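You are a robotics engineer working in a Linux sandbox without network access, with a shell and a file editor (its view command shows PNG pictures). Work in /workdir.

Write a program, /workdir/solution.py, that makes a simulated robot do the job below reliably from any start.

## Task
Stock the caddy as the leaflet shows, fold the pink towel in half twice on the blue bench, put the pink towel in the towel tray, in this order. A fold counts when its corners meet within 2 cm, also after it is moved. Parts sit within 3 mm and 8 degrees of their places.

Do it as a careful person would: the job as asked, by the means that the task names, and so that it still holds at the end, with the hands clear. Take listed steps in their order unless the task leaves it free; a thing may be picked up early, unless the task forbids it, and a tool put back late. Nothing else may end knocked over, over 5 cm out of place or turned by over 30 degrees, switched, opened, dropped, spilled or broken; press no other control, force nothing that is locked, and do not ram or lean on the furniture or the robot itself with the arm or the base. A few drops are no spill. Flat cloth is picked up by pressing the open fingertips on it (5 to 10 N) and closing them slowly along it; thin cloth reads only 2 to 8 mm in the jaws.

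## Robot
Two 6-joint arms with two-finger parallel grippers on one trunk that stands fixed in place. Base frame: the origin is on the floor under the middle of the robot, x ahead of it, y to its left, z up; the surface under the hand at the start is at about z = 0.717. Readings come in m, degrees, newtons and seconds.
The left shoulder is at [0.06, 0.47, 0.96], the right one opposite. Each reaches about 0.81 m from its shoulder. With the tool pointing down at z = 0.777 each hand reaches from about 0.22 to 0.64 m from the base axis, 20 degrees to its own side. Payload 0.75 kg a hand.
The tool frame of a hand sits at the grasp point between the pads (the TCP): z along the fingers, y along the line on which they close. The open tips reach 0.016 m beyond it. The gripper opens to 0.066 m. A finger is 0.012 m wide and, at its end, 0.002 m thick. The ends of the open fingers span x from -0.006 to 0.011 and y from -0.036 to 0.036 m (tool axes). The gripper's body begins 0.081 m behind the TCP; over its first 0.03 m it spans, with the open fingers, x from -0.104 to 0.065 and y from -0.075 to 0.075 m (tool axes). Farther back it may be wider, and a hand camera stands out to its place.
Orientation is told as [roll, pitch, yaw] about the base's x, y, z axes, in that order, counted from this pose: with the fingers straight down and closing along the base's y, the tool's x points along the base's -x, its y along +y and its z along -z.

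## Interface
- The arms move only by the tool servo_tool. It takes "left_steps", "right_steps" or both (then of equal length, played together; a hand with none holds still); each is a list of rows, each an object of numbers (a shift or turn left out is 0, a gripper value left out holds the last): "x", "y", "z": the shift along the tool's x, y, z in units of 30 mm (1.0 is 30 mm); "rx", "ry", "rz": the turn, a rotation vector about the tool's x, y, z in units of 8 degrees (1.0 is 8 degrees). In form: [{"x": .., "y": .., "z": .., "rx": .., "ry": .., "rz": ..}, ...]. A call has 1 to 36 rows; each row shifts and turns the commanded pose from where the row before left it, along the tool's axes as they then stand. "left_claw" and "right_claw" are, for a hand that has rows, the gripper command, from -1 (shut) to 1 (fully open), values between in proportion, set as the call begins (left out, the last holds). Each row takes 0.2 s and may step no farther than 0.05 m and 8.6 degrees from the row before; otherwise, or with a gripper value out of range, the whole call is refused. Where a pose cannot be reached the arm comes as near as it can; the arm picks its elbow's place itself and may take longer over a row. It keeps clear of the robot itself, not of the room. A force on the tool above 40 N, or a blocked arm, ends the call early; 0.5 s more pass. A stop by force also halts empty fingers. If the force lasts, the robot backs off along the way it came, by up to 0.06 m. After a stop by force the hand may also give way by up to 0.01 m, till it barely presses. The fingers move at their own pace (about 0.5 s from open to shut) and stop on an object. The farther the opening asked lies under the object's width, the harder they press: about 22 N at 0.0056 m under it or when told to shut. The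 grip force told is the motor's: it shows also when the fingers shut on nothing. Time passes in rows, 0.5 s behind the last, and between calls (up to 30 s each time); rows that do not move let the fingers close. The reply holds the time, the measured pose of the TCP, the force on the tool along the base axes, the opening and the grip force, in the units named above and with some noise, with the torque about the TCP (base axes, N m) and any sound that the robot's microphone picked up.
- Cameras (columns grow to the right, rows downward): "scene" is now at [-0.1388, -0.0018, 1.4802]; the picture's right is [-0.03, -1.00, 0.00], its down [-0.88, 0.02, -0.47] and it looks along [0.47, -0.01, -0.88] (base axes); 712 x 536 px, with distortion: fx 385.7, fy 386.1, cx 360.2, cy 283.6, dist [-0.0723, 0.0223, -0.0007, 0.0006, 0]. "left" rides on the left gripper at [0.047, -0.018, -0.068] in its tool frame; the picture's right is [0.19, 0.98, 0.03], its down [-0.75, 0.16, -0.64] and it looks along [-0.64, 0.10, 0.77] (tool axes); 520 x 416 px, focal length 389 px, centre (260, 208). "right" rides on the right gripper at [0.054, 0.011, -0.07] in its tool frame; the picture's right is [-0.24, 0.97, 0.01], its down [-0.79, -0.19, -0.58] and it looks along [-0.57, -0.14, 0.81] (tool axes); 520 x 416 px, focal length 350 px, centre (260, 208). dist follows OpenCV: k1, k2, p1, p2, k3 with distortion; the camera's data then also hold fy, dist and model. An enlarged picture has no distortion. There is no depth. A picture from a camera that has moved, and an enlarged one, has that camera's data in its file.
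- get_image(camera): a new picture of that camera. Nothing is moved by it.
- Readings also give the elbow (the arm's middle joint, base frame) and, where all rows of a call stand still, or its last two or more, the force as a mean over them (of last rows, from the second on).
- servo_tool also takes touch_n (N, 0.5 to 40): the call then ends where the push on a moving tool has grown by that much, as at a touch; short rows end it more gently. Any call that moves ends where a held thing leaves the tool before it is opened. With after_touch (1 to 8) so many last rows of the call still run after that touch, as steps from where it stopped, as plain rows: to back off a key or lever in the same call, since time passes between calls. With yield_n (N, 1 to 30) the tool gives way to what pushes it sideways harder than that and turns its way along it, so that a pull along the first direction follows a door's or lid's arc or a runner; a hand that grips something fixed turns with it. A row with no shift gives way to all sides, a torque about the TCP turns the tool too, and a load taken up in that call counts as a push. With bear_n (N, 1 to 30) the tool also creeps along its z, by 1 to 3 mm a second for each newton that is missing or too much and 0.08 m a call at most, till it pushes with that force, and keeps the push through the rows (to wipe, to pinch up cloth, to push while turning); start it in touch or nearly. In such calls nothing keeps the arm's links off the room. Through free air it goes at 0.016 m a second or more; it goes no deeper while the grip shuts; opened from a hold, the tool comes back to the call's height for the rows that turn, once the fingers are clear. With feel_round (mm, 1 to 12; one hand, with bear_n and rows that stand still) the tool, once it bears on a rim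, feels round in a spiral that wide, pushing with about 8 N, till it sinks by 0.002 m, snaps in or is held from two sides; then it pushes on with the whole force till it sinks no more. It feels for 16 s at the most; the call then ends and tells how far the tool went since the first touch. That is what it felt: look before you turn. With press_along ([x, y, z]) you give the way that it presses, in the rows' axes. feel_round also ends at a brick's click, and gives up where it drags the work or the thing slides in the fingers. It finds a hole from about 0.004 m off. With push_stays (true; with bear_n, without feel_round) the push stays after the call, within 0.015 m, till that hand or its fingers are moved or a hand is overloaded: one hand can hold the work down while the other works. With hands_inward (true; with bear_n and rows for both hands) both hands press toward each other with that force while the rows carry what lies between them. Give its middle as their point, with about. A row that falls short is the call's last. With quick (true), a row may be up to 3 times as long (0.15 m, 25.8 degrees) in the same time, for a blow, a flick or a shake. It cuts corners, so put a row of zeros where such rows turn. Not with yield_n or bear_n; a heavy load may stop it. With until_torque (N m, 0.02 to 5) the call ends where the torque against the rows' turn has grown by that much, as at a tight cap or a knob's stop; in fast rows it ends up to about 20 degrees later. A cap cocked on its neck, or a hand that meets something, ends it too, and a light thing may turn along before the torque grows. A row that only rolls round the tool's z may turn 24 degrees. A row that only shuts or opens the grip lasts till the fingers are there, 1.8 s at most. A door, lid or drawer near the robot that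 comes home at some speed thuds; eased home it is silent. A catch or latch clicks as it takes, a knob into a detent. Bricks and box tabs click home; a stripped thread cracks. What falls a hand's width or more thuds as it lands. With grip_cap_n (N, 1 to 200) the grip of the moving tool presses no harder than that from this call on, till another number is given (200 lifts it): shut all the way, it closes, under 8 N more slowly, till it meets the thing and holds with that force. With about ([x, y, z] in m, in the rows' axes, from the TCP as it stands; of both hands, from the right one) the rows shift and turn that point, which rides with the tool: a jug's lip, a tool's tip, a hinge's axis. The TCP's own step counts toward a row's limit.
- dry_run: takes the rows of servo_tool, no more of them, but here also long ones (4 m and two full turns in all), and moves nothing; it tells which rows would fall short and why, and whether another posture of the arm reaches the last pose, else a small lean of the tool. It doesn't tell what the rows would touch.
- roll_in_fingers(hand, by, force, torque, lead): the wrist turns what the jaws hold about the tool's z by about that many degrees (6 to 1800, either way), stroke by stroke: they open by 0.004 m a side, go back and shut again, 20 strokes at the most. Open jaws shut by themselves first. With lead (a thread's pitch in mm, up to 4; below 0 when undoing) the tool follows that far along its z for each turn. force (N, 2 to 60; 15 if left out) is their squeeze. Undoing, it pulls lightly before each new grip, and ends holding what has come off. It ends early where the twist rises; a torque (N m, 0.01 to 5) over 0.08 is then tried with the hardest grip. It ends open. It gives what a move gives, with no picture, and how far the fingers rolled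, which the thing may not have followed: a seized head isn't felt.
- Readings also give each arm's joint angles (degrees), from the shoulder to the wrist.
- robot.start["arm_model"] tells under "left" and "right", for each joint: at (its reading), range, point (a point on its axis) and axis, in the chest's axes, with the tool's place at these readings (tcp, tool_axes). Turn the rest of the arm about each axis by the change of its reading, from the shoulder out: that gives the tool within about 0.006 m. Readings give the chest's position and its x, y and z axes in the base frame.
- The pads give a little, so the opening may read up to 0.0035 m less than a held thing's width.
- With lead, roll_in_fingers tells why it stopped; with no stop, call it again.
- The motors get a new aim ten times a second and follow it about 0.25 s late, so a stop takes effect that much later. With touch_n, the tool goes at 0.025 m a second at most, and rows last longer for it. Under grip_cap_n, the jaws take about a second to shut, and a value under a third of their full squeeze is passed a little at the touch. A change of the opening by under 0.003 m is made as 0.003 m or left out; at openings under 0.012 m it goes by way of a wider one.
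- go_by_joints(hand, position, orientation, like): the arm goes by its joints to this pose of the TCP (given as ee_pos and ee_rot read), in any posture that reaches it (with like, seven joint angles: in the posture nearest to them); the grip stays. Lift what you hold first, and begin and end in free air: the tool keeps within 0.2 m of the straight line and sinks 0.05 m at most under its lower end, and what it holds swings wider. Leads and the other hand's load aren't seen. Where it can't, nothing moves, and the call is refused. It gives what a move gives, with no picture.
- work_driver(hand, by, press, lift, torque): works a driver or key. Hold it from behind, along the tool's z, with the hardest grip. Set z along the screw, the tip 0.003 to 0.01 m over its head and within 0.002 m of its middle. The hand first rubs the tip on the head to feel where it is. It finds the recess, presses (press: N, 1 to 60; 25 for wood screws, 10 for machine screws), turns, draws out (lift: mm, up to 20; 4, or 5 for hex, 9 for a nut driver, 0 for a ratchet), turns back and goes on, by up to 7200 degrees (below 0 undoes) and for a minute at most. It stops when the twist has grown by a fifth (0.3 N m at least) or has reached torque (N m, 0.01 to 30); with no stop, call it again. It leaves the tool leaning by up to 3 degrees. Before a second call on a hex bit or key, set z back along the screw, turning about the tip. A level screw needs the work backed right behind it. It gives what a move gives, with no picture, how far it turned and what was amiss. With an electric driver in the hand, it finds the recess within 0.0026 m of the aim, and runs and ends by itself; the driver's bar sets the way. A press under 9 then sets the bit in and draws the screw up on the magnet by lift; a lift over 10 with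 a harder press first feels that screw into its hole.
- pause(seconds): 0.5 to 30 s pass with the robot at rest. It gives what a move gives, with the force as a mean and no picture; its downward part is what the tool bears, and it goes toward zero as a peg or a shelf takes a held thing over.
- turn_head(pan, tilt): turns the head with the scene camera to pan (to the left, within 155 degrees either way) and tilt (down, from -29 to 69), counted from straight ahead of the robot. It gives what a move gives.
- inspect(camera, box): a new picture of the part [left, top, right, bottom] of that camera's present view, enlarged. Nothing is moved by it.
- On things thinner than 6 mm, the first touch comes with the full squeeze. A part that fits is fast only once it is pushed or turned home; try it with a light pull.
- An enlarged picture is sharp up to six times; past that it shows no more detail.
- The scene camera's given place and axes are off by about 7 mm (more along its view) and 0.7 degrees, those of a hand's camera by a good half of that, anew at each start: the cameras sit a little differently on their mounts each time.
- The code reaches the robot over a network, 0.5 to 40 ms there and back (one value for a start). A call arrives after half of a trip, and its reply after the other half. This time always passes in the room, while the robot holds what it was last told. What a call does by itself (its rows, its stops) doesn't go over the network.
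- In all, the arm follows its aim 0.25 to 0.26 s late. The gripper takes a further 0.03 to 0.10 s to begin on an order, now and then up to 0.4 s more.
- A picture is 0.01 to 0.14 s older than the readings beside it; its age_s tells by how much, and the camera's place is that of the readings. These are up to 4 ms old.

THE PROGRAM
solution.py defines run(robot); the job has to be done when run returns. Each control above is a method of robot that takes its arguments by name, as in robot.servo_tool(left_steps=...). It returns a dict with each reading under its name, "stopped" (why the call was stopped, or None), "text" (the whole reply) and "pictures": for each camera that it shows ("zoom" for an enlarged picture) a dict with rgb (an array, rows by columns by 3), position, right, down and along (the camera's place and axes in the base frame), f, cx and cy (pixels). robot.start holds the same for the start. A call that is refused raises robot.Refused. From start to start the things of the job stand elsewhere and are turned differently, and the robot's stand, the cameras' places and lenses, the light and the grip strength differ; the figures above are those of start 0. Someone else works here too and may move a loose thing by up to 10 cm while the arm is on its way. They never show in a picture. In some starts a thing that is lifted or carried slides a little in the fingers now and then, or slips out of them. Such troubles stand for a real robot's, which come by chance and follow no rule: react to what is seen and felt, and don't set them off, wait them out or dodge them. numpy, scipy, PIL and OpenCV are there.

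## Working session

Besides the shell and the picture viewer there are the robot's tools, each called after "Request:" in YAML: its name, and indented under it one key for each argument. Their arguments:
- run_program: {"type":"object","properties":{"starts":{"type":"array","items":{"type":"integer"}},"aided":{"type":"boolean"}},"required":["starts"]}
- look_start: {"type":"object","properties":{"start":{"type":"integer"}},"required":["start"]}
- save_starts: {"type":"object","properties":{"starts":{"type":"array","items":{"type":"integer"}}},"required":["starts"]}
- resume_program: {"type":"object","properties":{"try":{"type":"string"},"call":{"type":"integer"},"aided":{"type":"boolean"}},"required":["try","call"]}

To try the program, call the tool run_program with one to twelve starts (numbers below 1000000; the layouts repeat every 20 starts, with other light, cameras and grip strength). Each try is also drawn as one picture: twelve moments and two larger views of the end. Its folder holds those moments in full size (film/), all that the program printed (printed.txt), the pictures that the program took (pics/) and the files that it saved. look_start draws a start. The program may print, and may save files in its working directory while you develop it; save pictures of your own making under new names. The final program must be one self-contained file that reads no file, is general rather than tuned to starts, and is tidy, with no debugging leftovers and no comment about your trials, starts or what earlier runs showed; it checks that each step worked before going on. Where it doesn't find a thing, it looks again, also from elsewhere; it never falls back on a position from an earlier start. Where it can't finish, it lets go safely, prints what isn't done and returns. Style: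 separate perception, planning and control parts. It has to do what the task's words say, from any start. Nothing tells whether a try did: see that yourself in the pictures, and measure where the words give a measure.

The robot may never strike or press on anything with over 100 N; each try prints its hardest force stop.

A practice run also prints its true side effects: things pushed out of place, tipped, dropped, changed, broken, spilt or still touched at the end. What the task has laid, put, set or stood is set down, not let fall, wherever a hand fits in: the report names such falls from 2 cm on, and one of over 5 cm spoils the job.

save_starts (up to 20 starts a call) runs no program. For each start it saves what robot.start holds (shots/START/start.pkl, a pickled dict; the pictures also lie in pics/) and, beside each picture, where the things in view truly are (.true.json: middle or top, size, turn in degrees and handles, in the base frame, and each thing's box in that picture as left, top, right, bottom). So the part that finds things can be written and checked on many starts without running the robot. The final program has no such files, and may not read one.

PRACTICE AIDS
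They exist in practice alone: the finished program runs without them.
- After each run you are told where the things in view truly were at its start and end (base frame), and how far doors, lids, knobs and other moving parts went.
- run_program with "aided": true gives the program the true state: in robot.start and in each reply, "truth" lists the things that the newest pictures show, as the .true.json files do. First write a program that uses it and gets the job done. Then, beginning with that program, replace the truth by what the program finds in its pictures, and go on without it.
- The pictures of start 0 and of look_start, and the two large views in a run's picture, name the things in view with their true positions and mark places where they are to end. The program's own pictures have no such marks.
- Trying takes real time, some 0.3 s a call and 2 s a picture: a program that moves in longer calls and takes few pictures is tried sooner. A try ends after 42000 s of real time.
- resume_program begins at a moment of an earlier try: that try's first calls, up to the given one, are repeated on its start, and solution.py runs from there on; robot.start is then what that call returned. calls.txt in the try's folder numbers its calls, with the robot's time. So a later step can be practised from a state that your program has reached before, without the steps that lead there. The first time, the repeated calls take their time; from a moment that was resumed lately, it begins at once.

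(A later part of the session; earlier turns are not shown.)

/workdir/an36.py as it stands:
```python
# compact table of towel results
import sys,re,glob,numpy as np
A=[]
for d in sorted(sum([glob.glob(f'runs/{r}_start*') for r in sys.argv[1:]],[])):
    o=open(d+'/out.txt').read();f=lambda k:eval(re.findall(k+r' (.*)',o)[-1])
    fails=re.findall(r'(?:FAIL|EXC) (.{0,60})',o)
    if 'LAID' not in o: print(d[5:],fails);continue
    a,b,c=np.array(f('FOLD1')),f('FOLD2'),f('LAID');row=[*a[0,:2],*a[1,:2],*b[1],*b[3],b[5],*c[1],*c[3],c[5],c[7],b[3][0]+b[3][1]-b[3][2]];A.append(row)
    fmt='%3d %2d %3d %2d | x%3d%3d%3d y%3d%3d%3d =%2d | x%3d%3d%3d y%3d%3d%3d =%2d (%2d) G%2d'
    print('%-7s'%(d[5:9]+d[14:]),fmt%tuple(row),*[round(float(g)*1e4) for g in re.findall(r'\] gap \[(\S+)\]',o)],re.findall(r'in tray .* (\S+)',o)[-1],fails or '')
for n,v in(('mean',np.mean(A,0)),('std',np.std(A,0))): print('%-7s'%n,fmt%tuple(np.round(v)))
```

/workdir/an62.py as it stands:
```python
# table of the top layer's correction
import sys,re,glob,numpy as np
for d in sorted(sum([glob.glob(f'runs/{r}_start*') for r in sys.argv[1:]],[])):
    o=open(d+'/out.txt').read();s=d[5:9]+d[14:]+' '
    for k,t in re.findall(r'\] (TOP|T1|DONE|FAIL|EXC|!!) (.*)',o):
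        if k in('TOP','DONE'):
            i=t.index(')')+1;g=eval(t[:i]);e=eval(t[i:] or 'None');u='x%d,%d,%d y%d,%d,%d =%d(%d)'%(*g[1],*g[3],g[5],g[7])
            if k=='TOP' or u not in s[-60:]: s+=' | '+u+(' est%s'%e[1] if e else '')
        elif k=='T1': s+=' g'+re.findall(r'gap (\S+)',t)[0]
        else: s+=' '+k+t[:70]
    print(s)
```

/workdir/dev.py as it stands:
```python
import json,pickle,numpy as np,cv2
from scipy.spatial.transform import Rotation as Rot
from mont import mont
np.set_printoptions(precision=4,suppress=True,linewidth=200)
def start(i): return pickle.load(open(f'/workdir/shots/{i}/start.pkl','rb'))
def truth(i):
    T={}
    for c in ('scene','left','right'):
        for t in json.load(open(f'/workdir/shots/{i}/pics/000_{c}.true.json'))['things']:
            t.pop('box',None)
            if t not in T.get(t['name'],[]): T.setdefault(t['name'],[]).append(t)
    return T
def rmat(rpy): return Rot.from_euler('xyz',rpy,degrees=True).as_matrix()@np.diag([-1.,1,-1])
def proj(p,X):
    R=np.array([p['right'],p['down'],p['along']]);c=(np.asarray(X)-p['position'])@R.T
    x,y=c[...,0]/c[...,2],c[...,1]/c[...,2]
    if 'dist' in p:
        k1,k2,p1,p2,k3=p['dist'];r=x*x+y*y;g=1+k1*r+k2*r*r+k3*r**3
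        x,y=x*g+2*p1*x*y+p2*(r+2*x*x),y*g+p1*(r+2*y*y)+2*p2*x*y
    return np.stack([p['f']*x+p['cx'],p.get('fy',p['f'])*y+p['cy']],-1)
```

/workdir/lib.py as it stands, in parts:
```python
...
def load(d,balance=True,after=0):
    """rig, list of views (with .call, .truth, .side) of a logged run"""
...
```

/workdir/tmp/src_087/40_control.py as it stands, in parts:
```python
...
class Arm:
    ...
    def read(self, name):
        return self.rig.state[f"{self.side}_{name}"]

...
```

Request:
run_program:
  starts: [130,135,136,129,138,139,132,127,1005,1030,77,124]
  aided: true

```text
start 130: the program ran to its end; ended at 285 s after 165 calls; force stops 0; side effects: none; picture: runs/094_start130/film.png
truly, at the start (base frame, m): mouthwash beaker middle [0.432, 0.282, 0.764], turned -89.0 degrees; polish tub middle [0.447, 0.37, 0.75], turned 130.0 degrees; brushing timer middle [0.362, 0.453, 0.763], turned 148.0 degrees; microbrush tube middle [0.357, 0.41, 0.76], turned -146.0 degrees; mixing pot middle [0.256, 0.431, 0.747], turned 135.0 degrees; mixing pot middle [0.288, 0.289, 0.747], turned 65.0 degrees; varnish bottle middle [0.322, 0.364, 0.758], turned 122.0 degrees; varnish bottle middle [0.281, 0.329, 0.758], turned -166.0 degrees; floss dispenser middle [0.391, 0.444, 0.751], turned -107.0 degrees; pink towel middle [0.462, 0.03, 0.724], its own corners [[0.304, 0.185, 0.724], [0.308, -0.117, 0.726], [0.611, -0.12, 0.724], [0.608, 0.183, 0.724]], 100% lying open; blue bench top [0.587, 0.027, 0.721], turned -89.0 degrees; towel tray top [0.587, -0.276, 0.725], turned -85.0 degrees; hygiene set-up board middle [0.435, 0.359, 0.725], turned -89.0 degrees; hygiene caddy middle [0.548, 0.362, 0.741], turned -89.0 degrees
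truly, at the end (base frame, m): mouthwash beaker middle [0.432, 0.282, 0.764], turned -89.0 degrees; polish tub middle [0.447, 0.37, 0.75], turned 130.0 degrees; brushing timer middle [0.362, 0.453, 0.763], turned 148.0 degrees; microbrush tube middle [0.357, 0.41, 0.76], turned -146.0 degrees; mixing pot middle [0.256, 0.431, 0.747], turned 135.0 degrees; mixing pot middle [0.288, 0.289, 0.747], turned 65.0 degrees; varnish bottle middle [0.322, 0.364, 0.758], turned 122.0 degrees; varnish bottle middle [0.281, 0.329, 0.758], turned -166.0 degrees; floss dispenser middle [0.391, 0.444, 0.751], turned -107.0 degrees; pink towel middle [0.587, -0.273, 0.739], its own corners [[0.659, -0.205, 0.734], [0.658, -0.206, 0.74], [0.659, -0.211, 0.746], [0.656, -0.203, 0.728]], 27% lying open; blue bench top [0.587, 0.027, 0.721], turned -89.0 degrees; towel tray top [0.587, -0.276, 0.725], turned -85.0 degrees; towel tray middle [0.587, -0.276, 0.731], turned -85.0 degrees; hygiene set-up board middle [0.435, 0.359, 0.725], turned -89.0 degrees; hygiene caddy middle [0.548, 0.362, 0.741], turned -89.0 degrees

start 135: the program ran to its end; ended at 313 s after 181 calls; force stops 0; side effects: none; picture: runs/094_start135/film.png
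truly, at the start (base frame, m): mouthwash beaker middle [0.478, 0.239, 0.766], turned -93.0 degrees; polish tub middle [0.447, 0.402, 0.752], turned 108.0 degrees; brushing timer middle [0.502, 0.309, 0.765], turned -172.0 degrees; microbrush tube middle [0.514, 0.362, 0.762], turned -27.0 degrees; mixing pot middle [0.367, 0.376, 0.749], turned 179.0 degrees; mixing pot middle [0.341, 0.258, 0.749], turned -159.0 degrees; varnish bottle middle [0.407, 0.331, 0.76], turned -87.0 degrees; varnish bottle middle [0.343, 0.442, 0.76], turned -34.0 degrees; floss dispenser middle [0.341, 0.346, 0.753], turned -48.0 degrees; pink towel middle [0.491, -0.01, 0.726], its own corners [[0.344, 0.156, 0.726], [0.326, -0.145, 0.727], [0.629, -0.17, 0.726], [0.647, 0.132, 0.726]], 100% lying open; blue bench top [0.615, -0.021, 0.723], turned -93.0 degrees; towel tray top [0.498, -0.347, 0.727], turned -84.0 degrees; hygiene set-up board middle [0.487, 0.321, 0.727], turned -93.0 degrees; hygiene caddy middle [0.593, 0.315, 0.743], turned -93.0 degrees
truly, at the end (base frame, m): mouthwash beaker middle [0.478, 0.239, 0.766], turned -93.0 degrees; polish tub middle [0.447, 0.402, 0.752], turned 108.0 degrees; brushing timer middle [0.502, 0.309, 0.765], turned -172.0 degrees; microbrush tube middle [0.514, 0.362, 0.762], turned -27.0 degrees; mixing pot middle [0.367, 0.376, 0.749], turned 179.0 degrees; mixing pot middle [0.341, 0.258, 0.749], turned -159.0 degrees; varnish bottle middle [0.407, 0.331, 0.76], turned -87.0 degrees; varnish bottle middle [0.343, 0.442, 0.76], turned -34.0 degrees; floss dispenser middle [0.341, 0.346, 0.753], turned -48.0 degrees; pink towel middle [0.486, -0.323, 0.741], its own corners [[0.521, -0.232, 0.737], [0.52, -0.236, 0.749], [0.526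, -0.237, 0.754], [0.524, -0.235, 0.73]], 27% lying open; blue bench top [0.615, -0.021, 0.723], turned -93.0 degrees; towel tray top [0.498, -0.347, 0.727], turned -84.0 degrees; towel tray middle [0.498, -0.347, 0.734], turned -84.0 degrees; caddy leaflet middle [0.799, -0.12, 0.85], turned -92.0 degrees; hygiene set-up board middle [0.487, 0.321, 0.727], turned -93.0 degrees

start 136: the program ran to its end; ended at 236 s after 130 calls; force stops 0; side effects: none; picture: runs/094_start136/film.png
truly, at the start (base frame, m): mouthwash beaker middle [0.447, 0.243, 0.767], turned -92.0 degrees; polish tub middle [0.456, 0.429, 0.751], turned -87.0 degrees; brushing timer middle [0.401, 0.336, 0.765], turned 27.0 degrees; microbrush tube middle [0.4, 0.417, 0.762], turned -144.0 degrees; mixing pot middle [0.308, 0.429, 0.748], turned 29.0 degrees; mixing pot middle [0.318, 0.263, 0.748], turned -139.0 degrees; varnish bottle middle [0.354, 0.423, 0.76], turned -133.0 degrees; varnish bottle middle [0.356, 0.37, 0.76], turned 160.0 degrees; floss dispenser middle [0.303, 0.337, 0.753], turned 98.0 degrees; pink towel middle [0.463, -0.003, 0.725], its own corners [[0.314, 0.162, 0.725], [0.299, -0.14, 0.726], [0.602, -0.161, 0.725], [0.617, 0.141, 0.725]], 100% lying open; blue bench top [0.587, -0.013, 0.722], turned -92.0 degrees; towel tray top [0.434, -0.321, 0.726], turned -132.0 degrees; hygiene set-up board middle [0.456, 0.328, 0.726], turned -92.0 degrees; hygiene caddy middle [0.575, 0.323, 0.742], turned -92.0 degrees; towel tray middle [0.434, -0.321, 0.732], turned -132.0 degrees
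truly, at the end (base frame, m): mouthwash beaker middle [0.447, 0.243, 0.767], turned -92.0 degrees; polish tub middle [0.456, 0.429, 0.751], turned -87.0 degrees; brushing timer middle [0.401, 0.336, 0.765], turned 27.0 degrees; microbrush tube middle [0.4, 0.417, 0.762], turned -144.0 degrees; mixing pot middle [0.308, 0.429, 0.748], turned 29.0 degrees; mixing pot middle [0.318, 0.263, 0.748], turned -139.0 degrees; varnish bottle middle [0.354, 0.423, 0.76], turned -133.0 degrees; varnish bottle middle [0.356, 0.37, 0.76], turned 160.0 degrees; floss dispenser middle [0.303, 0.337, 0.753], turned 98.0 degrees; pink towel middle [0.382, -0.029, 0.735], its own corners [[0.462, 0.046, 0.73], [0.459, 0.053, 0.737], [0.34, -0.149, 0.758], [0.456, 0.058, 0.725]], 34% lying open; blue bench top [0.587, -0.013, 0.722], turned -92.0 degrees; towel tray top [0.434, -0.321, 0.726], turned -132.0 degrees; towel tray middle [0.434, -0.321, 0.732], turned -132.0 degrees; hygiene set-up board middle [0.456, 0.328, 0.726], turned -92.0 degrees; hygiene caddy middle [0.575, 0.323, 0.742], turned -92.0 degrees
lies crumpled")
<run_path>.Failure: the towel lies crumpled

start 129: the program ran to its end; ended at 313 s after 177 calls; force stops 0; side effects: none; picture: runs/094_start129/film.png
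truly, at the start (base frame, m): mouthwash beaker middle [0.441, 0.334, 0.757], turned -88.0 degrees; polish tub middle [0.426, 0.525, 0.743], turned 96.0 degrees; brushing timer middle [0.366, 0.446, 0.756], turned 171.0 degrees; microbrush tube middle [0.453, 0.445, 0.753], turned 159.0 degrees; mixing pot middle [0.277, 0.51, 0.74], turned -166.0 degrees; mixing pot middle [0.316, 0.305, 0.74], turned -60.0 degrees; varnish bottle middle [0.355, 0.507, 0.751], turned 94.0 degrees; varnish bottle middle [0.366, 0.331, 0.751], turned -88.0 degrees; floss dispenser middle [0.283, 0.402, 0.745], turned 162.0 degrees; pink towel middle [0.477, 0.089, 0.718], its own corners [[0.315, 0.241, 0.718], [0.325, -0.061, 0.719], [0.629, -0.058, 0.718], [0.619, 0.245, 0.718]], 100% lying open; blue bench top [0.601, 0.089, 0.715], turned -88.0 degrees; towel tray top [0.489, -0.211, 0.719], turned -110.0 degrees; hygiene set-up board middle [0.443, 0.418, 0.719], turned -88.0 degrees; hygiene caddy middle [0.561, 0.422, 0.734], turned -88.0 degrees; towel tray middle [0.489, -0.211, 0.726], turned -110.0 degrees
truly, at the end (base frame, m): mouthwash beaker middle [0.441, 0.334, 0.757], turned -88.0 degrees; polish tub middle [0.426, 0.525, 0.743], turned 96.0 degrees; brushing timer middle [0.366, 0.446, 0.756], turned 171.0 degrees; microbrush tube middle [0.453, 0.445, 0.753], turned 159.0 degrees; mixing pot middle [0.277, 0.51, 0.74], turned -166.0 degrees; mixing pot middle [0.316, 0.305, 0.74], turned -60.0 degrees; varnish bottle middle [0.355, 0.507, 0.751], turned 94.0 degrees; varnish bottle middle [0.366, 0.331, 0.751], turned -88.0 degrees; floss dispenser middle [0.283, 0.402, 0.745], turned 162.0 degrees; pink towel middle [0.507, -0.21, 0.732], its own corners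 [[0.593, -0.165, 0.728], [0.589, -0.153, 0.733], [0.593, -0.162, 0.74], [0.592, -0.165, 0.722]], 26% lying open; blue bench top [0.601, 0.089, 0.715], turned -88.0 degrees; towel tray top [0.492, -0.215, 0.719], turned -92.0 degrees; towel tray middle [0.492, -0.215, 0.726], turned -92.0 degrees; hygiene set-up board middle [0.443, 0.418, 0.719], turned -88.0 degrees; hygiene caddy middle [0.561, 0.422, 0.734], turned -88.0 degrees

start 138: the program ran to its end; ended at 325 s after 190 calls; force stops 0; side effects: none; picture: runs/094_start138/film.png
truly, at the start (base frame, m): mouthwash beaker middle [0.498, 0.259, 0.757], turned -96.0 degrees; polish tub middle [0.508, 0.4, 0.743], turned 95.0 degrees; brushing timer middle [0.521, 0.332, 0.756], turned 154.0 degrees; microbrush tube middle [0.403, 0.347, 0.754], turned 105.0 degrees; mixing pot middle [0.38, 0.434, 0.74], turned 142.0 degrees; mixing pot middle [0.34, 0.307, 0.74], turned 101.0 degrees; varnish bottle middle [0.456, 0.41, 0.752], turned 54.0 degrees; varnish bottle middle [0.423, 0.268, 0.752], turned -96.0 degrees; floss dispenser middle [0.345, 0.367, 0.745], turned 125.0 degrees; pink towel middle [0.496, 0.004, 0.718], its own corners [[0.359, 0.179, 0.718], [0.323, -0.122, 0.719], [0.624, -0.163, 0.718], [0.66, 0.137, 0.718]], 100% lying open; blue bench top [0.619, -0.014, 0.715], turned -96.0 degrees; towel tray top [0.465, -0.328, 0.72], turned -84.0 degrees; hygiene set-up board middle [0.511, 0.335, 0.719], turned -96.0 degrees; hygiene caddy middle [0.628, 0.322, 0.735], turned -96.0 degrees
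truly, at the end (base frame, m): mouthwash beaker middle [0.498, 0.259, 0.757], turned -96.0 degrees; polish tub middle [0.508, 0.4, 0.743], turned 95.0 degrees; brushing timer middle [0.521, 0.332, 0.756], turned 154.0 degrees; microbrush tube middle [0.403, 0.347, 0.754], turned 105.0 degrees; mixing pot middle [0.38, 0.434, 0.74], turned 142.0 degrees; mixing pot middle [0.34, 0.307, 0.74], turned 101.0 degrees; varnish bottle middle [0.456, 0.41, 0.752], turned 54.0 degrees; varnish bottle middle [0.423, 0.268, 0.752], turned -96.0 degrees; floss dispenser middle [0.345, 0.367, 0.745], turned 125.0 degrees; pink towel middle [0.465, -0.301, 0.733], its own corners [[0.522, -0.222, 0.724], [0.511, -0.213, 0.741], [0.523, -0.223, 0.75], [0.52, -0.227, 0.722]], 27% lying open; blue bench top [0.619, -0.014, 0.715], turned -96.0 degrees; towel tray top [0.465, -0.328, 0.72], turned -84.0 degrees; towel tray middle [0.465, -0.328, 0.726], turned -84.0 degrees; caddy leaflet middle [0.838, 0.037, 0.84], turned -96.0 degrees; hygiene set-up board middle [0.511, 0.335, 0.719], turned -96.0 degrees

start 139: the program ran to its end; ended at 301 s after 177 calls; force stops 0; side effects: none; picture: runs/094_start139/film.png
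truly, at the start (base frame, m): mouthwash beaker middle [0.44, 0.272, 0.769], turned -86.0 degrees; polish tub middle [0.357, 0.426, 0.755], turned -86.0 degrees; brushing timer middle [0.423, 0.332, 0.768], turned -26.0 degrees; microbrush tube middle [0.427, 0.421, 0.766], turned -171.0 degrees; mixing pot middle [0.295, 0.433, 0.753], turned -43.0 degrees; mixing pot middle [0.28, 0.392, 0.753], turned 55.0 degrees; varnish bottle middle [0.369, 0.384, 0.764], turned -30.0 degrees; varnish bottle middle [0.368, 0.267, 0.764], turned -86.0 degrees; floss dispenser middle [0.295, 0.326, 0.757], turned 138.0 degrees; pink towel middle [0.483, 0.021, 0.732], its own corners [[0.317, 0.167, 0.731], [0.347, -0.134, 0.737], [0.638, -0.121, 0.731], [0.62, 0.181, 0.731]], 100% lying open; blue bench top [0.607, 0.025, 0.728], turned -86.0 degrees; towel tray top [0.454, -0.232, 0.732], turned -107.0 degrees; hygiene set-up board middle [0.439, 0.349, 0.732], turned -86.0 degrees; hygiene caddy middle [0.553, 0.357, 0.747], turned -86.0 degrees; towel tray middle [0.454, -0.232, 0.738], turned -107.0 degrees
truly, at the end (base frame, m): mouthwash beaker middle [0.44, 0.272, 0.769], turned -86.0 degrees; polish tub middle [0.357, 0.426, 0.755], turned -86.0 degrees; brushing timer middle [0.423, 0.332, 0.768], turned -26.0 degrees; microbrush tube middle [0.427, 0.421, 0.766], turned -171.0 degrees; mixing pot middle [0.295, 0.433, 0.753], turned -43.0 degrees; mixing pot middle [0.28, 0.392, 0.753], turned 55.0 degrees; varnish bottle middle [0.369, 0.384, 0.764], turned -30.0 degrees; varnish bottle middle [0.368, 0.267, 0.764], turned -86.0 degrees; floss dispenser middle [0.295, 0.326, 0.757], turned 138.0 degrees; pink towel middle [0.462, -0.25, 0.745], its own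 corners [[0.53, -0.172, 0.74], [0.535, -0.17, 0.745], [0.539, -0.184, 0.751], [0.521, -0.185, 0.735]], 28% lying open; blue bench top [0.607, 0.025, 0.728], turned -86.0 degrees; towel tray top [0.455, -0.262, 0.732], turned -89.0 degrees; towel tray middle [0.455, -0.262, 0.738], turned -89.0 degrees; caddy leaflet middle [0.788, -0.023, 0.858], turned -96.0 degrees; hygiene set-up board middle [0.439, 0.349, 0.732], turned -86.0 degrees; hygiene caddy middle [0.553, 0.357, 0.747], turned -86.0 degrees

start 132: the program ran to its end; ended at 257 s after 147 calls; force stops 0; side effects: none; picture: runs/094_start132/film.png
truly, at the start (base frame, m): mouthwash beaker middle [0.45, 0.199, 0.756], turned -89.0 degrees; polish tub middle [0.441, 0.383, 0.74], turned 134.0 degrees; brushing timer middle [0.407, 0.274, 0.755], turned 62.0 degrees; microbrush tube middle [0.35, 0.375, 0.752], turned -81.0 degrees; mixing pot middle [0.335, 0.212, 0.737], turned -79.0 degrees; varnish bottle middle [0.349, 0.298, 0.75], turned -125.0 degrees; varnish bottle middle [0.383, 0.198, 0.75], turned -89.0 degrees; floss dispenser middle [0.459, 0.295, 0.742], turned -85.0 degrees; pink towel middle [0.482, -0.05, 0.713], its own corners [[0.323, 0.104, 0.713], [0.329, -0.198, 0.714], [0.632, -0.199, 0.713], [0.627, 0.104, 0.713]], 100% lying open; blue bench top [0.607, -0.052, 0.71], turned -89.0 degrees; towel tray top [0.501, -0.331, 0.714], turned -90.0 degrees; hygiene set-up board middle [0.453, 0.279, 0.714], turned -89.0 degrees; hygiene caddy middle [0.559, 0.282, 0.731], turned -89.0 degrees
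truly, at the end (base frame, m): mouthwash beaker middle [0.45, 0.199, 0.756], turned -89.0 degrees; polish tub middle [0.441, 0.383, 0.74], turned 134.0 degrees; brushing timer middle [0.407, 0.274, 0.755], turned 62.0 degrees; microbrush tube middle [0.35, 0.375, 0.752], turned -81.0 degrees; varnish bottle middle [0.349, 0.298, 0.75], turned -125.0 degrees; varnish bottle middle [0.383, 0.198, 0.75], turned -89.0 degrees; floss dispenser middle [0.459, 0.295, 0.742], turned -85.0 degrees; pink towel middle [0.5, -0.326, 0.727], its own corners [[0.562, -0.256, 0.723], [0.561, -0.253, 0.729], [0.563, -0.26, 0.735], [0.569, -0.257, 0.717]], 25% lying open; blue bench top [0.607, -0.052, 0.71], turned -89.0 degrees; towel tray top [0.501, -0.331, 0.714], turned -90.0 degrees; towel tray middle [0.501, -0.331, 0.721], turned -90.0 degrees; caddy leaflet middle [0.801, 0.004, 0.852], turned -84.0 degrees; hygiene set-up board middle [0.453, 0.279, 0.714], turned -89.0 degrees

start 127: the program ran to its end; ended at 301 s after 177 calls; force stops 0; side effects: none; picture: runs/094_start127/film.png
truly, at the start (base frame, m): mouthwash beaker middle [0.442, 0.254, 0.77], turned -86.0 degrees; polish tub middle [0.337, 0.395, 0.754], turned -143.0 degrees; brushing timer middle [0.446, 0.329, 0.768], turned 151.0 degrees; microbrush tube middle [0.442, 0.459, 0.765], turned 55.0 degrees; mixing pot middle [0.274, 0.42, 0.751], turned 132.0 degrees; mixing pot middle [0.291, 0.243, 0.751], turned 178.0 degrees; varnish bottle middle [0.342, 0.342, 0.763], turned -178.0 degrees; varnish bottle middle [0.372, 0.249, 0.763], turned -86.0 degrees; floss dispenser middle [0.409, 0.392, 0.756], turned -143.0 degrees; pink towel middle [0.484, 0.011, 0.727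], its own corners [[0.319, 0.158, 0.727], [0.337, -0.143, 0.728], [0.64, -0.131, 0.727], [0.622, 0.171, 0.727]], 100% lying open; blue bench top [0.608, 0.014, 0.724], turned -86.0 degrees; towel tray top [0.557, -0.295, 0.728], turned -66.0 degrees; hygiene set-up board middle [0.441, 0.339, 0.728], turned -86.0 degrees; hygiene caddy middle [0.552, 0.346, 0.745], turned -86.0 degrees
truly, at the end (base frame, m): mouthwash beaker middle [0.442, 0.254, 0.77], turned -86.0 degrees; polish tub middle [0.337, 0.395, 0.754], turned -143.0 degrees; brushing timer middle [0.446, 0.329, 0.768], turned 151.0 degrees; microbrush tube middle [0.442, 0.459, 0.765], turned 55.0 degrees; mixing pot middle [0.274, 0.42, 0.751], turned 132.0 degrees; mixing pot middle [0.291, 0.243, 0.751], turned 178.0 degrees; varnish bottle middle [0.342, 0.342, 0.763], turned -178.0 degrees; varnish bottle middle [0.372, 0.249, 0.763], turned -86.0 degrees; floss dispenser middle [0.409, 0.392, 0.756], turned -143.0 degrees; pink towel middle [0.553, -0.286, 0.742], its own corners [[0.578, -0.195, 0.736], [0.586, -0.193, 0.742], [0.591, -0.195, 0.746], [0.577, -0.2, 0.731]], 28% lying open; blue bench top [0.608, 0.014, 0.724], turned -86.0 degrees; towel tray top [0.557, -0.295, 0.728], turned -66.0 degrees; towel tray middle [0.557, -0.295, 0.734], turned -66.0 degrees; hygiene set-up board middle [0.441, 0.339, 0.728], turned -86.0 degrees; hygiene caddy middle [0.552, 0.346, 0.745], turned -86.0 degrees; caddy leaflet middle [0.778, 0.094, 0.848], turned -88.0 degrees

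start 1005: the program ran to its end; ended at 256 s after 146 calls; force stops 0; side effects: none; picture: runs/094_start1005/film.png
truly, at the start (base frame, m): mouthwash beaker middle [0.453, 0.24, 0.76], turned -85.0 degrees; polish tub middle [0.418, 0.412, 0.745], turned -119.0 degrees; brushing timer middle [0.437, 0.32, 0.759], turned 80.0 degrees; microbrush tube middle [0.391, 0.357, 0.756], turned -25.0 degrees; mixing pot middle [0.288, 0.381, 0.742], turned -98.0 degrees; mixing pot middle [0.297, 0.254, 0.742], turned -36.0 degrees; varnish bottle middle [0.339, 0.348, 0.754], turned -135.0 degrees; varnish bottle middle [0.38, 0.234, 0.754], turned -85.0 degrees; floss dispenser middle [0.309, 0.32, 0.747], turned 110.0 degrees; pink towel middle [0.499, -0.012, 0.717], its own corners [[0.331, 0.134, 0.717], [0.353, -0.168, 0.718], [0.656, -0.152, 0.717], [0.635, 0.15, 0.717]], 100% lying open; blue bench top [0.623, -0.007, 0.714], turned -85.0 degrees; towel tray top [0.6, -0.324, 0.718], turned -119.0 degrees; hygiene set-up board middle [0.452, 0.316, 0.719], turned -85.0 degrees; hygiene caddy middle [0.566, 0.325, 0.735], turned -85.0 degrees
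truly, at the end (base frame, m): mouthwash beaker middle [0.453, 0.24, 0.76], turned -85.0 degrees; brushing timer middle [0.437, 0.32, 0.759], turned 80.0 degrees; microbrush tube middle [0.391, 0.357, 0.756], turned -25.0 degrees; mixing pot middle [0.288, 0.381, 0.742], turned -98.0 degrees; mixing pot middle [0.297, 0.254, 0.742], turned -36.0 degrees; varnish bottle middle [0.339, 0.348, 0.754], turned -135.0 degrees; varnish bottle middle [0.38, 0.234, 0.754], turned -85.0 degrees; floss dispenser middle [0.309, 0.32, 0.747], turned 110.0 degrees; pink towel middle [0.602, -0.316, 0.732], its own corners [[0.607, -0.223, 0.727], [0.595, -0.222, 0.735], [0.602, -0.222, 0.738], [0.597, -0.223, 0.721]], 24% lying open; blue bench top [0.623, -0.007, 0.714], turned -85.0 degrees; towel tray top [0.6, -0.324, 0.718], turned -119.0 degrees; towel tray middle [0.6, -0.324, 0.724], turned -119.0 degrees; hygiene set-up board middle [0.452, 0.316, 0.719], turned -85.0 degrees; hygiene caddy middle [0.566, 0.325, 0.735], turned -85.0 degrees

start 1030: the program ran to its end; ended at 256 s after 147 calls; force stops 0; side effects: none; picture: runs/094_start1030/film.png
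truly, at the start (base frame, m): mouthwash beaker middle [0.431, 0.282, 0.764], turned -89.0 degrees; polish tub middle [0.447, 0.37, 0.75], turned 130.0 degrees; brushing timer middle [0.362, 0.453, 0.763], turned 148.0 degrees; microbrush tube middle [0.357, 0.41, 0.76], turned -146.0 degrees; mixing pot middle [0.256, 0.431, 0.747], turned 135.0 degrees; mixing pot middle [0.288, 0.29, 0.747], turned 65.0 degrees; varnish bottle middle [0.321, 0.364, 0.758], turned 122.0 degrees; varnish bottle middle [0.281, 0.329, 0.758], turned -166.0 degrees; floss dispenser middle [0.391, 0.444, 0.751], turned -107.0 degrees; pink towel middle [0.462, 0.03, 0.724], its own corners [[0.304, 0.185, 0.724], [0.308, -0.117, 0.726], [0.612, -0.119, 0.724], [0.608, 0.183, 0.724]], 100% lying open; blue bench top [0.587, 0.028, 0.721], turned -89.0 degrees; towel tray top [0.587, -0.275, 0.725], turned -85.0 degrees; hygiene set-up board middle [0.435, 0.36, 0.725], turned -89.0 degrees; hygiene caddy middle [0.548, 0.362, 0.741], turned -89.0 degrees
truly, at the end (base frame, m): mouthwash beaker middle [0.431, 0.282, 0.764], turned -89.0 degrees; polish tub middle [0.447, 0.37, 0.75], turned 130.0 degrees; brushing timer middle [0.362, 0.453, 0.763], turned 148.0 degrees; microbrush tube middle [0.357, 0.41, 0.76], turned -146.0 degrees; mixing pot middle [0.256, 0.431, 0.747], turned 135.0 degrees; mixing pot middle [0.288, 0.29, 0.747], turned 65.0 degrees; varnish bottle middle [0.321, 0.364, 0.758], turned 122.0 degrees; varnish bottle middle [0.281, 0.329, 0.758], turned -166.0 degrees; floss dispenser middle [0.391, 0.444, 0.751], turned -107.0 degrees; pink towel middle [0.586, -0.28, 0.738], its own corners [[0.652, -0.213, 0.734], [0.646, -0.206, 0.739], [0.648, -0.219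, 0.749], [0.657, -0.208, 0.728]], 26% lying open; blue bench top [0.587, 0.028, 0.721], turned -89.0 degrees; towel tray top [0.587, -0.275, 0.725], turned -85.0 degrees; towel tray middle [0.587, -0.275, 0.731], turned -85.0 degrees; hygiene set-up board middle [0.435, 0.36, 0.725], turned -89.0 degrees; hygiene caddy middle [0.548, 0.362, 0.741], turned -89.0 degrees

start 77: the program ran to its end; ended at 294 s after 175 calls; force stops 0; side effects: none; picture: runs/094_start77/film.png
truly, at the start (base frame, m): mouthwash beaker middle [0.453, 0.275, 0.764], turned -91.0 degrees; polish tub middle [0.444, 0.45, 0.749], turned -71.0 degrees; brushing timer middle [0.454, 0.393, 0.763], turned -136.0 degrees; microbrush tube middle [0.331, 0.305, 0.76], turned 155.0 degrees; mixing pot middle [0.299, 0.429, 0.746], turned 151.0 degrees; mixing pot middle [0.314, 0.346, 0.746], turned -38.0 degrees; varnish bottle middle [0.382, 0.392, 0.758], turned 13.0 degrees; varnish bottle middle [0.435, 0.355, 0.758], turned 16.0 degrees; floss dispenser middle [0.318, 0.395, 0.751], turned 21.0 degrees; pink towel middle [0.474, 0.028, 0.723], its own corners [[0.322, 0.189, 0.723], [0.315, -0.113, 0.725], [0.618, -0.126, 0.723], [0.625, 0.176, 0.723]], 100% lying open; blue bench top [0.599, 0.021, 0.72], turned -91.0 degrees; towel tray top [0.511, -0.298, 0.724], turned -105.0 degrees; hygiene set-up board middle [0.459, 0.359, 0.724], turned -91.0 degrees; hygiene caddy middle [0.564, 0.357, 0.74], turned -91.0 degrees
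truly, at the end (base frame, m): mouthwash beaker middle [0.453, 0.275, 0.764], turned -91.0 degrees; polish tub middle [0.444, 0.45, 0.749], turned -71.0 degrees; brushing timer middle [0.454, 0.393, 0.763], turned -136.0 degrees; microbrush tube middle [0.331, 0.305, 0.76], turned 155.0 degrees; mixing pot middle [0.299, 0.429, 0.746], turned 151.0 degrees; mixing pot middle [0.314, 0.346, 0.746], turned -38.0 degrees; varnish bottle middle [0.382, 0.392, 0.758], turned 13.0 degrees; varnish bottle middle [0.435, 0.355, 0.758], turned 16.0 degrees; floss dispenser middle [0.318, 0.395, 0.751], turned 21.0 degrees; pink towel middle [0.528, -0.284, 0.737], its own corners [[0.619, -0.243, 0.732], [0.619, -0.243, 0.738], [0.621, -0.25, 0.748], [0.609, -0.248, 0.727]], 27% lying open; blue bench top [0.599, 0.021, 0.72], turned -91.0 degrees; towel tray top [0.511, -0.298, 0.724], turned -105.0 degrees; towel tray middle [0.511, -0.298, 0.73], turned -105.0 degrees; caddy leaflet middle [0.786, -0.072, 0.854], turned -96.0 degrees; hygiene set-up board middle [0.459, 0.359, 0.724], turned -91.0 degrees; hygiene caddy middle [0.564, 0.357, 0.74], turned -91.0 degrees

start 124: the program ran to its end; ended at 342 s after 202 calls; force stops 0; side effects: none; picture: runs/094_start124/film.png
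truly, at the start (base frame, m): mouthwash beaker middle [0.441, 0.184, 0.765], turned -96.0 degrees; polish tub middle [0.46, 0.371, 0.75], turned 46.0 degrees; brushing timer middle [0.395, 0.36, 0.764], turned 150.0 degrees; microbrush tube middle [0.34, 0.351, 0.761], turned 172.0 degrees; mixing pot middle [0.355, 0.394, 0.747], turned -106.0 degrees; mixing pot middle [0.326, 0.201, 0.747], turned -118.0 degrees; varnish bottle middle [0.388, 0.286, 0.759], turned -133.0 degrees; varnish bottle middle [0.374, 0.19, 0.759], turned -96.0 degrees; floss dispenser middle [0.452, 0.304, 0.752], turned 127.0 degrees; pink towel middle [0.442, -0.06, 0.724], its own corners [[0.303, 0.113, 0.724], [0.272, -0.188, 0.725], [0.573, -0.226, 0.724], [0.605, 0.075, 0.724]], 100% lying open; blue bench top [0.566, -0.077, 0.721], turned -96.0 degrees; towel tray top [0.444, -0.396, 0.725], turned -92.0 degrees; hygiene set-up board middle [0.454, 0.271, 0.725], turned -96.0 degrees; hygiene caddy middle [0.559, 0.26, 0.741], turned -96.0 degrees; caddy leaflet middle [0.74, -0.134, 0.849], turned -103.0 degrees; towel tray middle [0.444, -0.396, 0.731], turned -92.0 degrees
truly, at the end (base frame, m): mouthwash beaker middle [0.441, 0.184, 0.765], turned -96.0 degrees; polish tub middle [0.46, 0.371, 0.75], turned 46.0 degrees; brushing timer middle [0.395, 0.36, 0.764], turned 150.0 degrees; microbrush tube middle [0.34, 0.351, 0.761], turned 172.0 degrees; mixing pot middle [0.355, 0.394, 0.747], turned -106.0 degrees; mixing pot middle [0.326, 0.201, 0.747], turned -118.0 degrees; varnish bottle middle [0.388, 0.286, 0.759], turned -133.0 degrees; varnish bottle middle [0.374, 0.19, 0.759], turned -96.0 degrees; floss dispenser middle [0.452, 0.304, 0.752], turned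 127.0 degrees; pink towel middle [0.457, -0.382, 0.739], its own corners [[0.522, -0.321, 0.733], [0.533, -0.309, 0.733], [0.543, -0.321, 0.748], [0.512, -0.314, 0.728]], 28% lying open; blue bench top [0.566, -0.077, 0.721], turned -96.0 degrees; towel tray top [0.444, -0.396, 0.725], turned -92.0 degrees; towel tray middle [0.444, -0.396, 0.731], turned -92.0 degrees; caddy leaflet middle [0.74, -0.134, 0.849], turned -103.0 degrees; hygiene set-up board middle [0.454, 0.271, 0.725], turned -96.0 degrees
```

```bash
cd /workdir && python3 an62.py 094; python3 an36.py 094 | tail -2
```

```text
094_1005  !!stopped in row 2 (right hand): the held thing left the tool; the comma | x5,0,3 y-9,2,-4 =12(18) est[-1, 4]
094_1030  !!stopped in row 1 (right hand): the held thing left the tool; the comma | x-5,-11,-9 y-5,2,-11 =14(25) est[1, 4]
094_124  !!stopped in row 2 (right hand): the held thing left the tool; the comma | x6,14,14 y-7,3,-8 =17(25) est[0, 11] g0.0 | x6,15,15 y-7,4,-7 =17(25) est[2, 11] g5.9 | x8,16,24 y-6,5,-4 =25(29) est[-6, 3] g8.2 | x10,21,31 y-7,6,-6 =32(38)
094_127  !!stopped in row 2 (right hand): the held thing left the tool; the comma | x3,9,11 y3,3,-9 =15(25) est[-1, 9] g2.6 | x4,10,16 y4,2,-8 =18(32) est[-7, 13] g4.2 | x3,11,15 y4,3,-1 =15(21)
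094_129  | x0,-4,2 y0,11,-4 =16(17) est[-5, 12] g2.7 | x1,-5,0 y0,11,3 =13(18) est[4, 1]
094_130  | x2,0,5 y-3,-4,-14 =15(23) est[-3, 7] g2.5 | x3,2,3 y-2,-3,-8 =9(20) est[-3, 4]
094_132  | x-7,-8,-6 y1,4,-3 =9(19) est[0, 6]
094_135  | x-4,0,4 y6,-2,-9 =18(22) est[-7, 12] g2.6 | x-4,0,4 y7,-4,-3 =13(21) est[-6, 6] g4.6 | x-3,-4,2 y3,-1,-2 =7(24) est[-4, 4]
094_136  FAILthe towel lies crumpled EXC<run_path>.Failure: the towel lies crumpled [('next_step', 'raise Fail
094_138  | x0,0,5 y9,8,-10 =19(23) est[-5, 17] g2.4 | x0,-2,6 y10,7,-4 =15(25) est[-8, 11] g2.5 | x1,-1,6 y7,7,-5 =14(23) est[-6, 7] g3.7 | x2,-8,3 y5,15,4 =17(28)
094_139  !!stopped in row 2 (right hand): the held thing left the tool; the comma !!stopped in row 2 (right hand): the held thing left the tool; the comma | x8,13,11 y10,13,-5 =18(21) est[4, 17] g2.5 | x9,14,18 y13,15,1 =21(24) est[-1, 6]
094_77  | x4,3,3 y6,6,-7 =14(20) est[-1, 9] g2.5 | x5,3,9 y9,9,-2 =12(24) est[-6, 10] g4.0 | x8,8,12 y7,7,1 =12(24)
mean     -4 10   0 16 | x -2 -5 -4 y  9 13  1 =18 | x  1  1  4 y  1  4 -8 =15 (22) G21
std       4  4   3  4 | x  3  8  7 y  4  6  6 = 4 | x  5  8  7 y  6  5  3 = 3 ( 3) G 6
```

```bash
cd /workdir; sed -n '/FOLD1/,$p' runs/094_start136/out.txt | cut -c1-170; grep -B1 -A1 '!!' runs/094_start{1005,124,139}/out.txt | cut -c14-150; python3 an36.py 094; cat m5.py | head -5; ls runs/094_start136/pics | grep png | tail -9
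```

```text
[86 159s] FOLD1 [[-1, 10, 10], [1, 15, 11]]
[91 169s] survey 2 [385, 15, 727] [159, 323] -5.974 0.8972
[93 173s] edge -1 [-69, 1, -4]
[97 179s] press [(14.8, [-1, -1, -1])]
[101 184s] closed [(14.3, [3, 9, -1])]
[102 185s] gap [0.0128]
[106 194s] end [12, 1] [4, 11] [72, 178, 4]
[114 207s] FOLD2 ('x', [7, 4, -94], 'y', [-11, -5, -218], 'xy', 237, '3d', 240)
[119 216s] survey 2 [381, -45, 733] [154, 226] -7.125 0.8103
[119 216s] FAIL the towel lies crumpled
[124 224s] survey 2 [383, -44, 727] [155, 231] -7.125 0.815
[130 236s] survey 3 [439, -321, 740] [210, 211] -41.99 0.9929
[130 236s] EXC <run_path>.Failure: the towel lies crumpled [('next_step', 'raise Failure("the towel lies crumpled")'), ('run', 'while step := self.next_step():')]
[130 236s] wall 412.5 cpu 23.41
t1005/out.txt-[96 173s] press [(10.0, [-4, -3, -4])]
t1005/out.txt:[99 177s] !! stopped in row 2 (right hand): the held thing left the tool; the commanded pose is now the measured one {}
t1005/out.txt-[100 178s] closed [(11.0, [1, 9, -4])]

t124/out.txt-[137 236s] press [(6.0, [-1, 0, -3])]
t124/out.txt:[141 240s] !! stopped in row 2 (right hand): the held thing left the tool; the commanded pose is now the measured one {}
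t124/out.txt-[142 241s] closed [(11.3, [9, 18, -2])]

t139/out.txt-[112 198s] press [(10.7, [-3, -2, -2])]
t139/out.txt:[115 201s] !! stopped in row 2 (right hand): the held thing left the tool; the commanded pose is now the measured one {}
t139/out.txt-[116 202s] closed [(13.3, [2, 11, -2])]

t139/out.txt-[144 250s] press [(7.2, [0, -1, -2])]
t139/out.txt:[147 254s] !! stopped in row 2 (right hand): the held thing left the tool; the commanded pose is now the measured one {}
t139/out.txt-[148 255s] closed [(12.2, [0, 19, 0])]
094_1005   3  3  -5 25 | x  1-11-11 y  2 14  7 =18 | x  5  0  3 y -9  2 -4 =12 (18) G 9 68 83 -30 
094_1030  -9  2  -7 17 | x -6-14-16 y  2  7-15 =22 | x -5-11 -9 y -5  2-11 =14 (25) G24 67 89 -20 
094_124  -2  8   2 13 | x  1  5  4 y  7 16  6 =17 | x  6 14 14 y -7  3 -8 =17 (25) G17 67 91 0 59 82 -14 
094_127  -4  8   1 11 | x  0  5  4 y  7  6 -6 =14 | x  3  9 11 y  3  3 -9 =15 (25) G19 70 90 26 42 -28 
094_129  -4 11   3 16 | x -5-12 -7 y 10 22  8 =25 | x  0 -4  2 y  0 11 -4 =16 (17) G24 65 99 27 -13 
094_130  -5  8   0 18 | x -4-11 -5 y  8 14  3 =17 | x  2  0  5 y -3 -4-14 =15 (23) G19 62 88 25 -17 
094_132  -8 11   0 15 | x -6-12-13 y  9 12 -1 =17 | x -7 -8 -6 y  1  4 -3 = 9 (19) G22 66 90 -26 
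094_135  -6 14   2 15 | x -5 -1 -2 y 12  2  1 =13 | x -4  0  4 y  6 -2 -9 =18 (22) G13 72 99 26 46 -20 
094_start136 ['the towel lies crumpled', "<run_path>.Failure: the towel lies crumpled [('next_step', '"]
094_138  -6 11  -3 15 | x -3 -8  0 y 11 17 -1 =20 | x  0  0  5 y  9  8-10 =19 (23) G29 65 89 24 25 37 -18 
094_139   2 17   4 22 | x  4  8  1 y 15 20  3 =21 | x  8 13 11 y 10 13 -5 =18 (21) G32 59 95 25 -23 
094_77    0 13  -2 14 | x  1 -2  1 y 11 11  3 =11 | x  4  3  3 y  6  6 -7 =14 (20) G19 68 88 25 40 -9 
mean     -4 10   0 16 | x -2 -5 -4 y  9 13  1 =18 | x  1  1  4 y  1  4 -8 =15 (22) G21
std       4  4   3  4 | x  3  8  7 y  4  6  6 = 4 | x  5  8  7 y  6  5  3 = 3 ( 3) G 6
import sys
from PIL import Image,ImageDraw
import glob
d=glob.glob('runs/'+sys.argv[1]+'*')[0]+'/pics/';n=sys.argv[2:]
W=Image.new('RGB',(520*min(3,len(n)),416*((len(n)+2)//3)))
114_right.png
129_left.png
142_right.png
144_right.png
147_right.png
149_right.png
152_right.png
154_right.png
156_right.png
```

```bash
cd /workdir && ls runs/094_start136/pics | grep png | tail -12 | head -4; python3 m5.py 094_start136 $(ls runs/094_start136/pics | grep png | tail -11 | head -6 | cut -c1-3); cat > an63.py <<'E'
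import sys,re,glob,numpy as np
A=[]
for f in sorted(glob.glob('runs/0[5-9]*/out.txt')):
    o=open(f).read()
    if 'FOLD1' not in o or 'FOLD2' not in o: continue
    s=o[o.index('FOLD1'):o.index('FOLD2')];g=float(re.findall(r'\] gap \[(\S+)\]',s)[-1]);p=eval(re.findall(r'closed (.*)',s)[-1])[0];b=eval(re.findall('FOLD2 (.*)',o)[0])
    A.append((g,f[5:-8],p,eval(re.findall('FOLD1 (.*)',o)[0])[1],b[1],b[3]))
A.sort();print(len(A),[round(a[0]*1e4) for a in A[::8]])
for a in A[-9:]: print(*a)
E
python3 an63.py
```

```text
099_right.png
109_right.png
112_right.png
114_right.png
104 [56, 59, 62, 64, 65, 66, 67, 68, 68, 70, 73, 101, 120]
0.0118 053_start42 (13.9, [-1, 9, -3]) [6, 8, 13] [0, 2, -1] [7, 5, -8]
0.012 053_start47 (7.3, [5, 12, -2]) [9, 12, 6] [3, 7, 0] [10, 6, -1]
0.0122 065_start85 (7.1, [2, 12, -3]) [5, 13, 15] [-3, -6, -7] [11, 11, 4]
0.0125 055_start66 (10.7, [0, 11, -2]) [4, 17, 8] [-3, -13, -15] [13, 14, 6]
0.0125 056_start65 (9.1, [0, 10, -4]) [2, 17, 6] [-3, -10, -11] [9, 6, 2]
0.0126 068_start1021 (10.6, [4, 13, -2]) [0, 19, 7] [0, -2, -2] [4, 6, -5]
0.0127 074_start41 (10.8, [3, 12, -2]) [6, 13, 9] [0, 1, -8] [8, 9, -2]
0.0128 094_start136 (14.3, [3, 9, -1]) [1, 15, 11] [7, 4, -94] [-11, -5, -218]
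0.0129 065_start46 (9.5, [2, 11, -3]) [-2, 12, 6] [0, 15, 12] [11, 1, -10]
```

View /tmp/m.png

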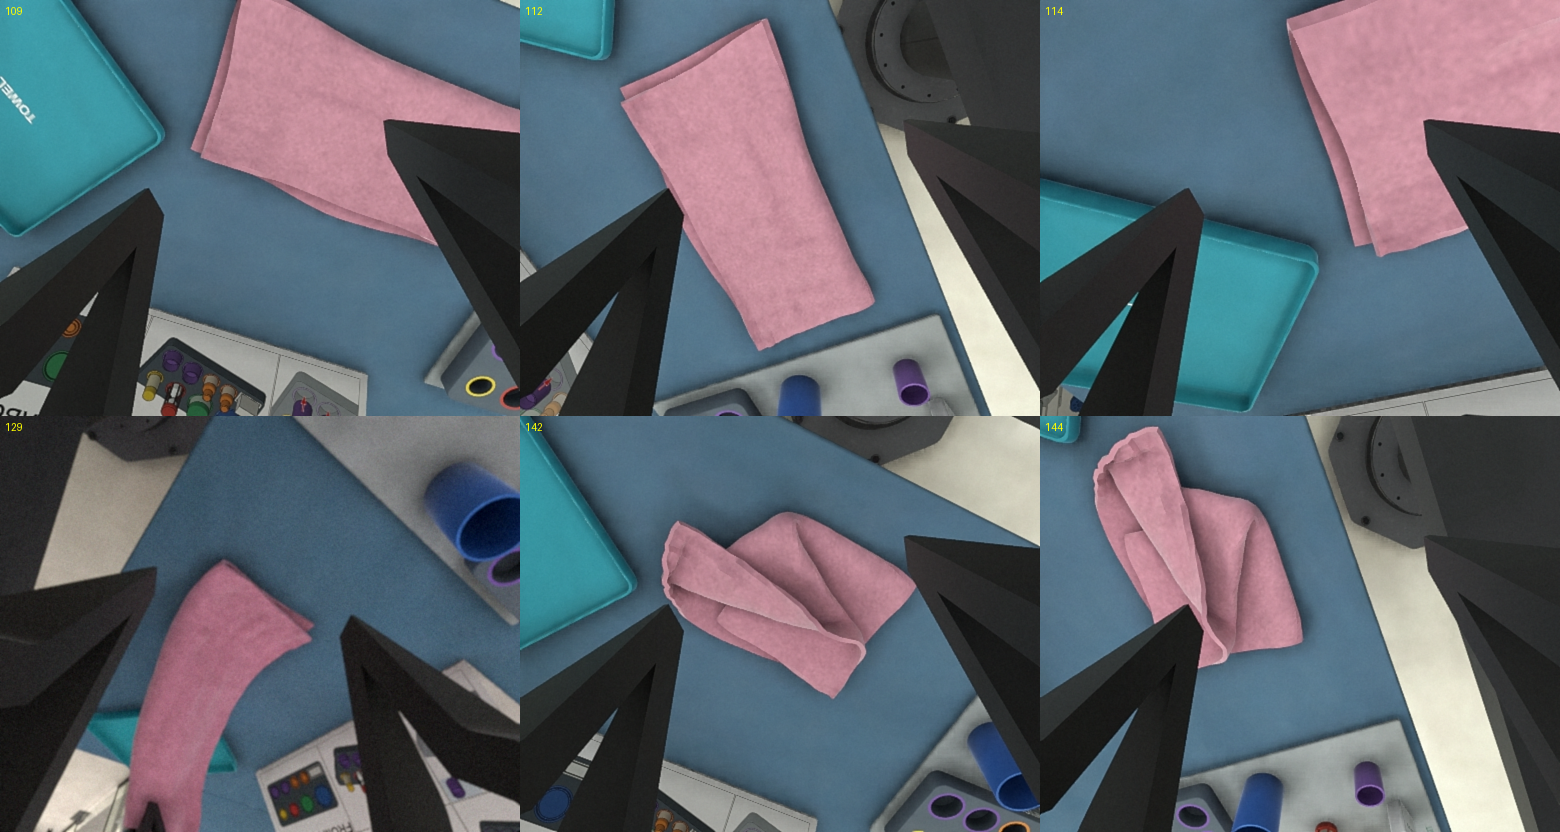

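```bash
cd /workdir && cat >> an63.py <<'E'
import lib,pickle
for a in A[-16:]+A[40:42]:
    o=open(f'runs/{a[1]}/out.txt').read();s=o[o.index('FOLD1'):o.index('FOLD2')];n=int(re.findall(r'\[(\d+) \d+s\] gap',s)[-1]);L=pickle.load(open(f'runs/{a[1]}/log.pkl','rb'))['calls']
    c=[np.array(t['own_corners']) for x in L[n:n+5] for t in x[2].get('truth') or [] if t['name']=='pink towel'][-1]
    print(a[1],[round(x[2]['right_finger_gap']*1e4) for x in L[n-2:n+9] if 'right_finger_gap' in x[2]],((c[2]-c[1])*1e3).round(), a[2][0], a[3])
E
python3 an63.py | tail -18
```

```text
055_start77 [112, 101, 99, 99, 99, 101, 101, 101, 101, 101] [-21. -29. -30.] 9.3 [-3, 10, 11]
066_start86 [114, 102, 104, 104, 104, 104, 104, 102, 100, 100] [-11. -27. -28.] 11.9 [-2, 15, 12]
065_start69 [120, 112, 115, 112, 112, 112, 112, 115, 115, 115] [-21. -21. -14.] 12.5 [2, 13, 9]
067_start1007 [121, 113, 113, 113, 113, 113, 113, 113, 113, 113] [-19. -24. -17.] 8.5 [-1, 13, 13]
058_start113 [122, 114, 114, 114, 114, 114, 114, 114, 114, 114] [-13. -22. -21.] 14.9 [0, 11, 10]
055_start61 [120, 115, 118, 118, 118, 118, 118, 118, 118, 118] [ -6. -11. -14.] 13.1 [-3, 15, 9]
056_start84 [123, 117, 117, 117, 117, 117, 117, 117, 117, 117] [-37. -24. -21.] 6.7 [5, 18, 8]
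053_start42 [125, 118, 118, 118, 118, 118, 118, 118, 118, 118] [-17.  -6. -17.] 13.9 [6, 8, 13]
053_start47 [122, 120, 120, 120, 120, 117, 117, 117, 120, 120] [-19.  -4. -14.] 7.3 [9, 12, 6]
065_start85 [127, 122, 122, 122, 122, 122, 122, 122, 122, 122] [-31. -23. -27.] 7.1 [5, 13, 15]
055_start66 [132, 125, 125, 125, 125, 125, 123, 125, 125, 125] [-22. -20. -20.] 10.7 [4, 17, 8]
056_start65 [132, 125, 125, 125, 125, 125, 123, 125, 125, 125] [-20. -21. -21.] 9.1 [2, 17, 6]
068_start1021 [128, 126, 126, 126, 126, 126, 128, 126, 126, 126] [ -9. -14. -14.] 10.6 [0, 19, 7]
074_start41 [132, 127, 127, 127, 127, 130, 130, 128, 127, 127] [-22. -23. -26.] 10.8 [6, 13, 9]
094_start136 [137, 128, 128, 128, 128, 126, 126, 128, 128, 128] [ -17. -101. -112.] 14.3 [1, 15, 11]
065_start46 [137, 129, 133, 133, 133, 133, 133, 129, 129, 129] [ -6.  -9. -12.] 9.5 [-2, 12, 6]
056_start78 [70, 66, 66, 66, 66, 63, 63, 66, 66, 66] [-20. -21. -21.] 10.2 [-1, 16, 7]
056_start80 [70, 66, 66, 66, 66, 66, 66, 66, 66, 66] [-20. -45. -27.] 7.2 [-2, 14, 12]
```

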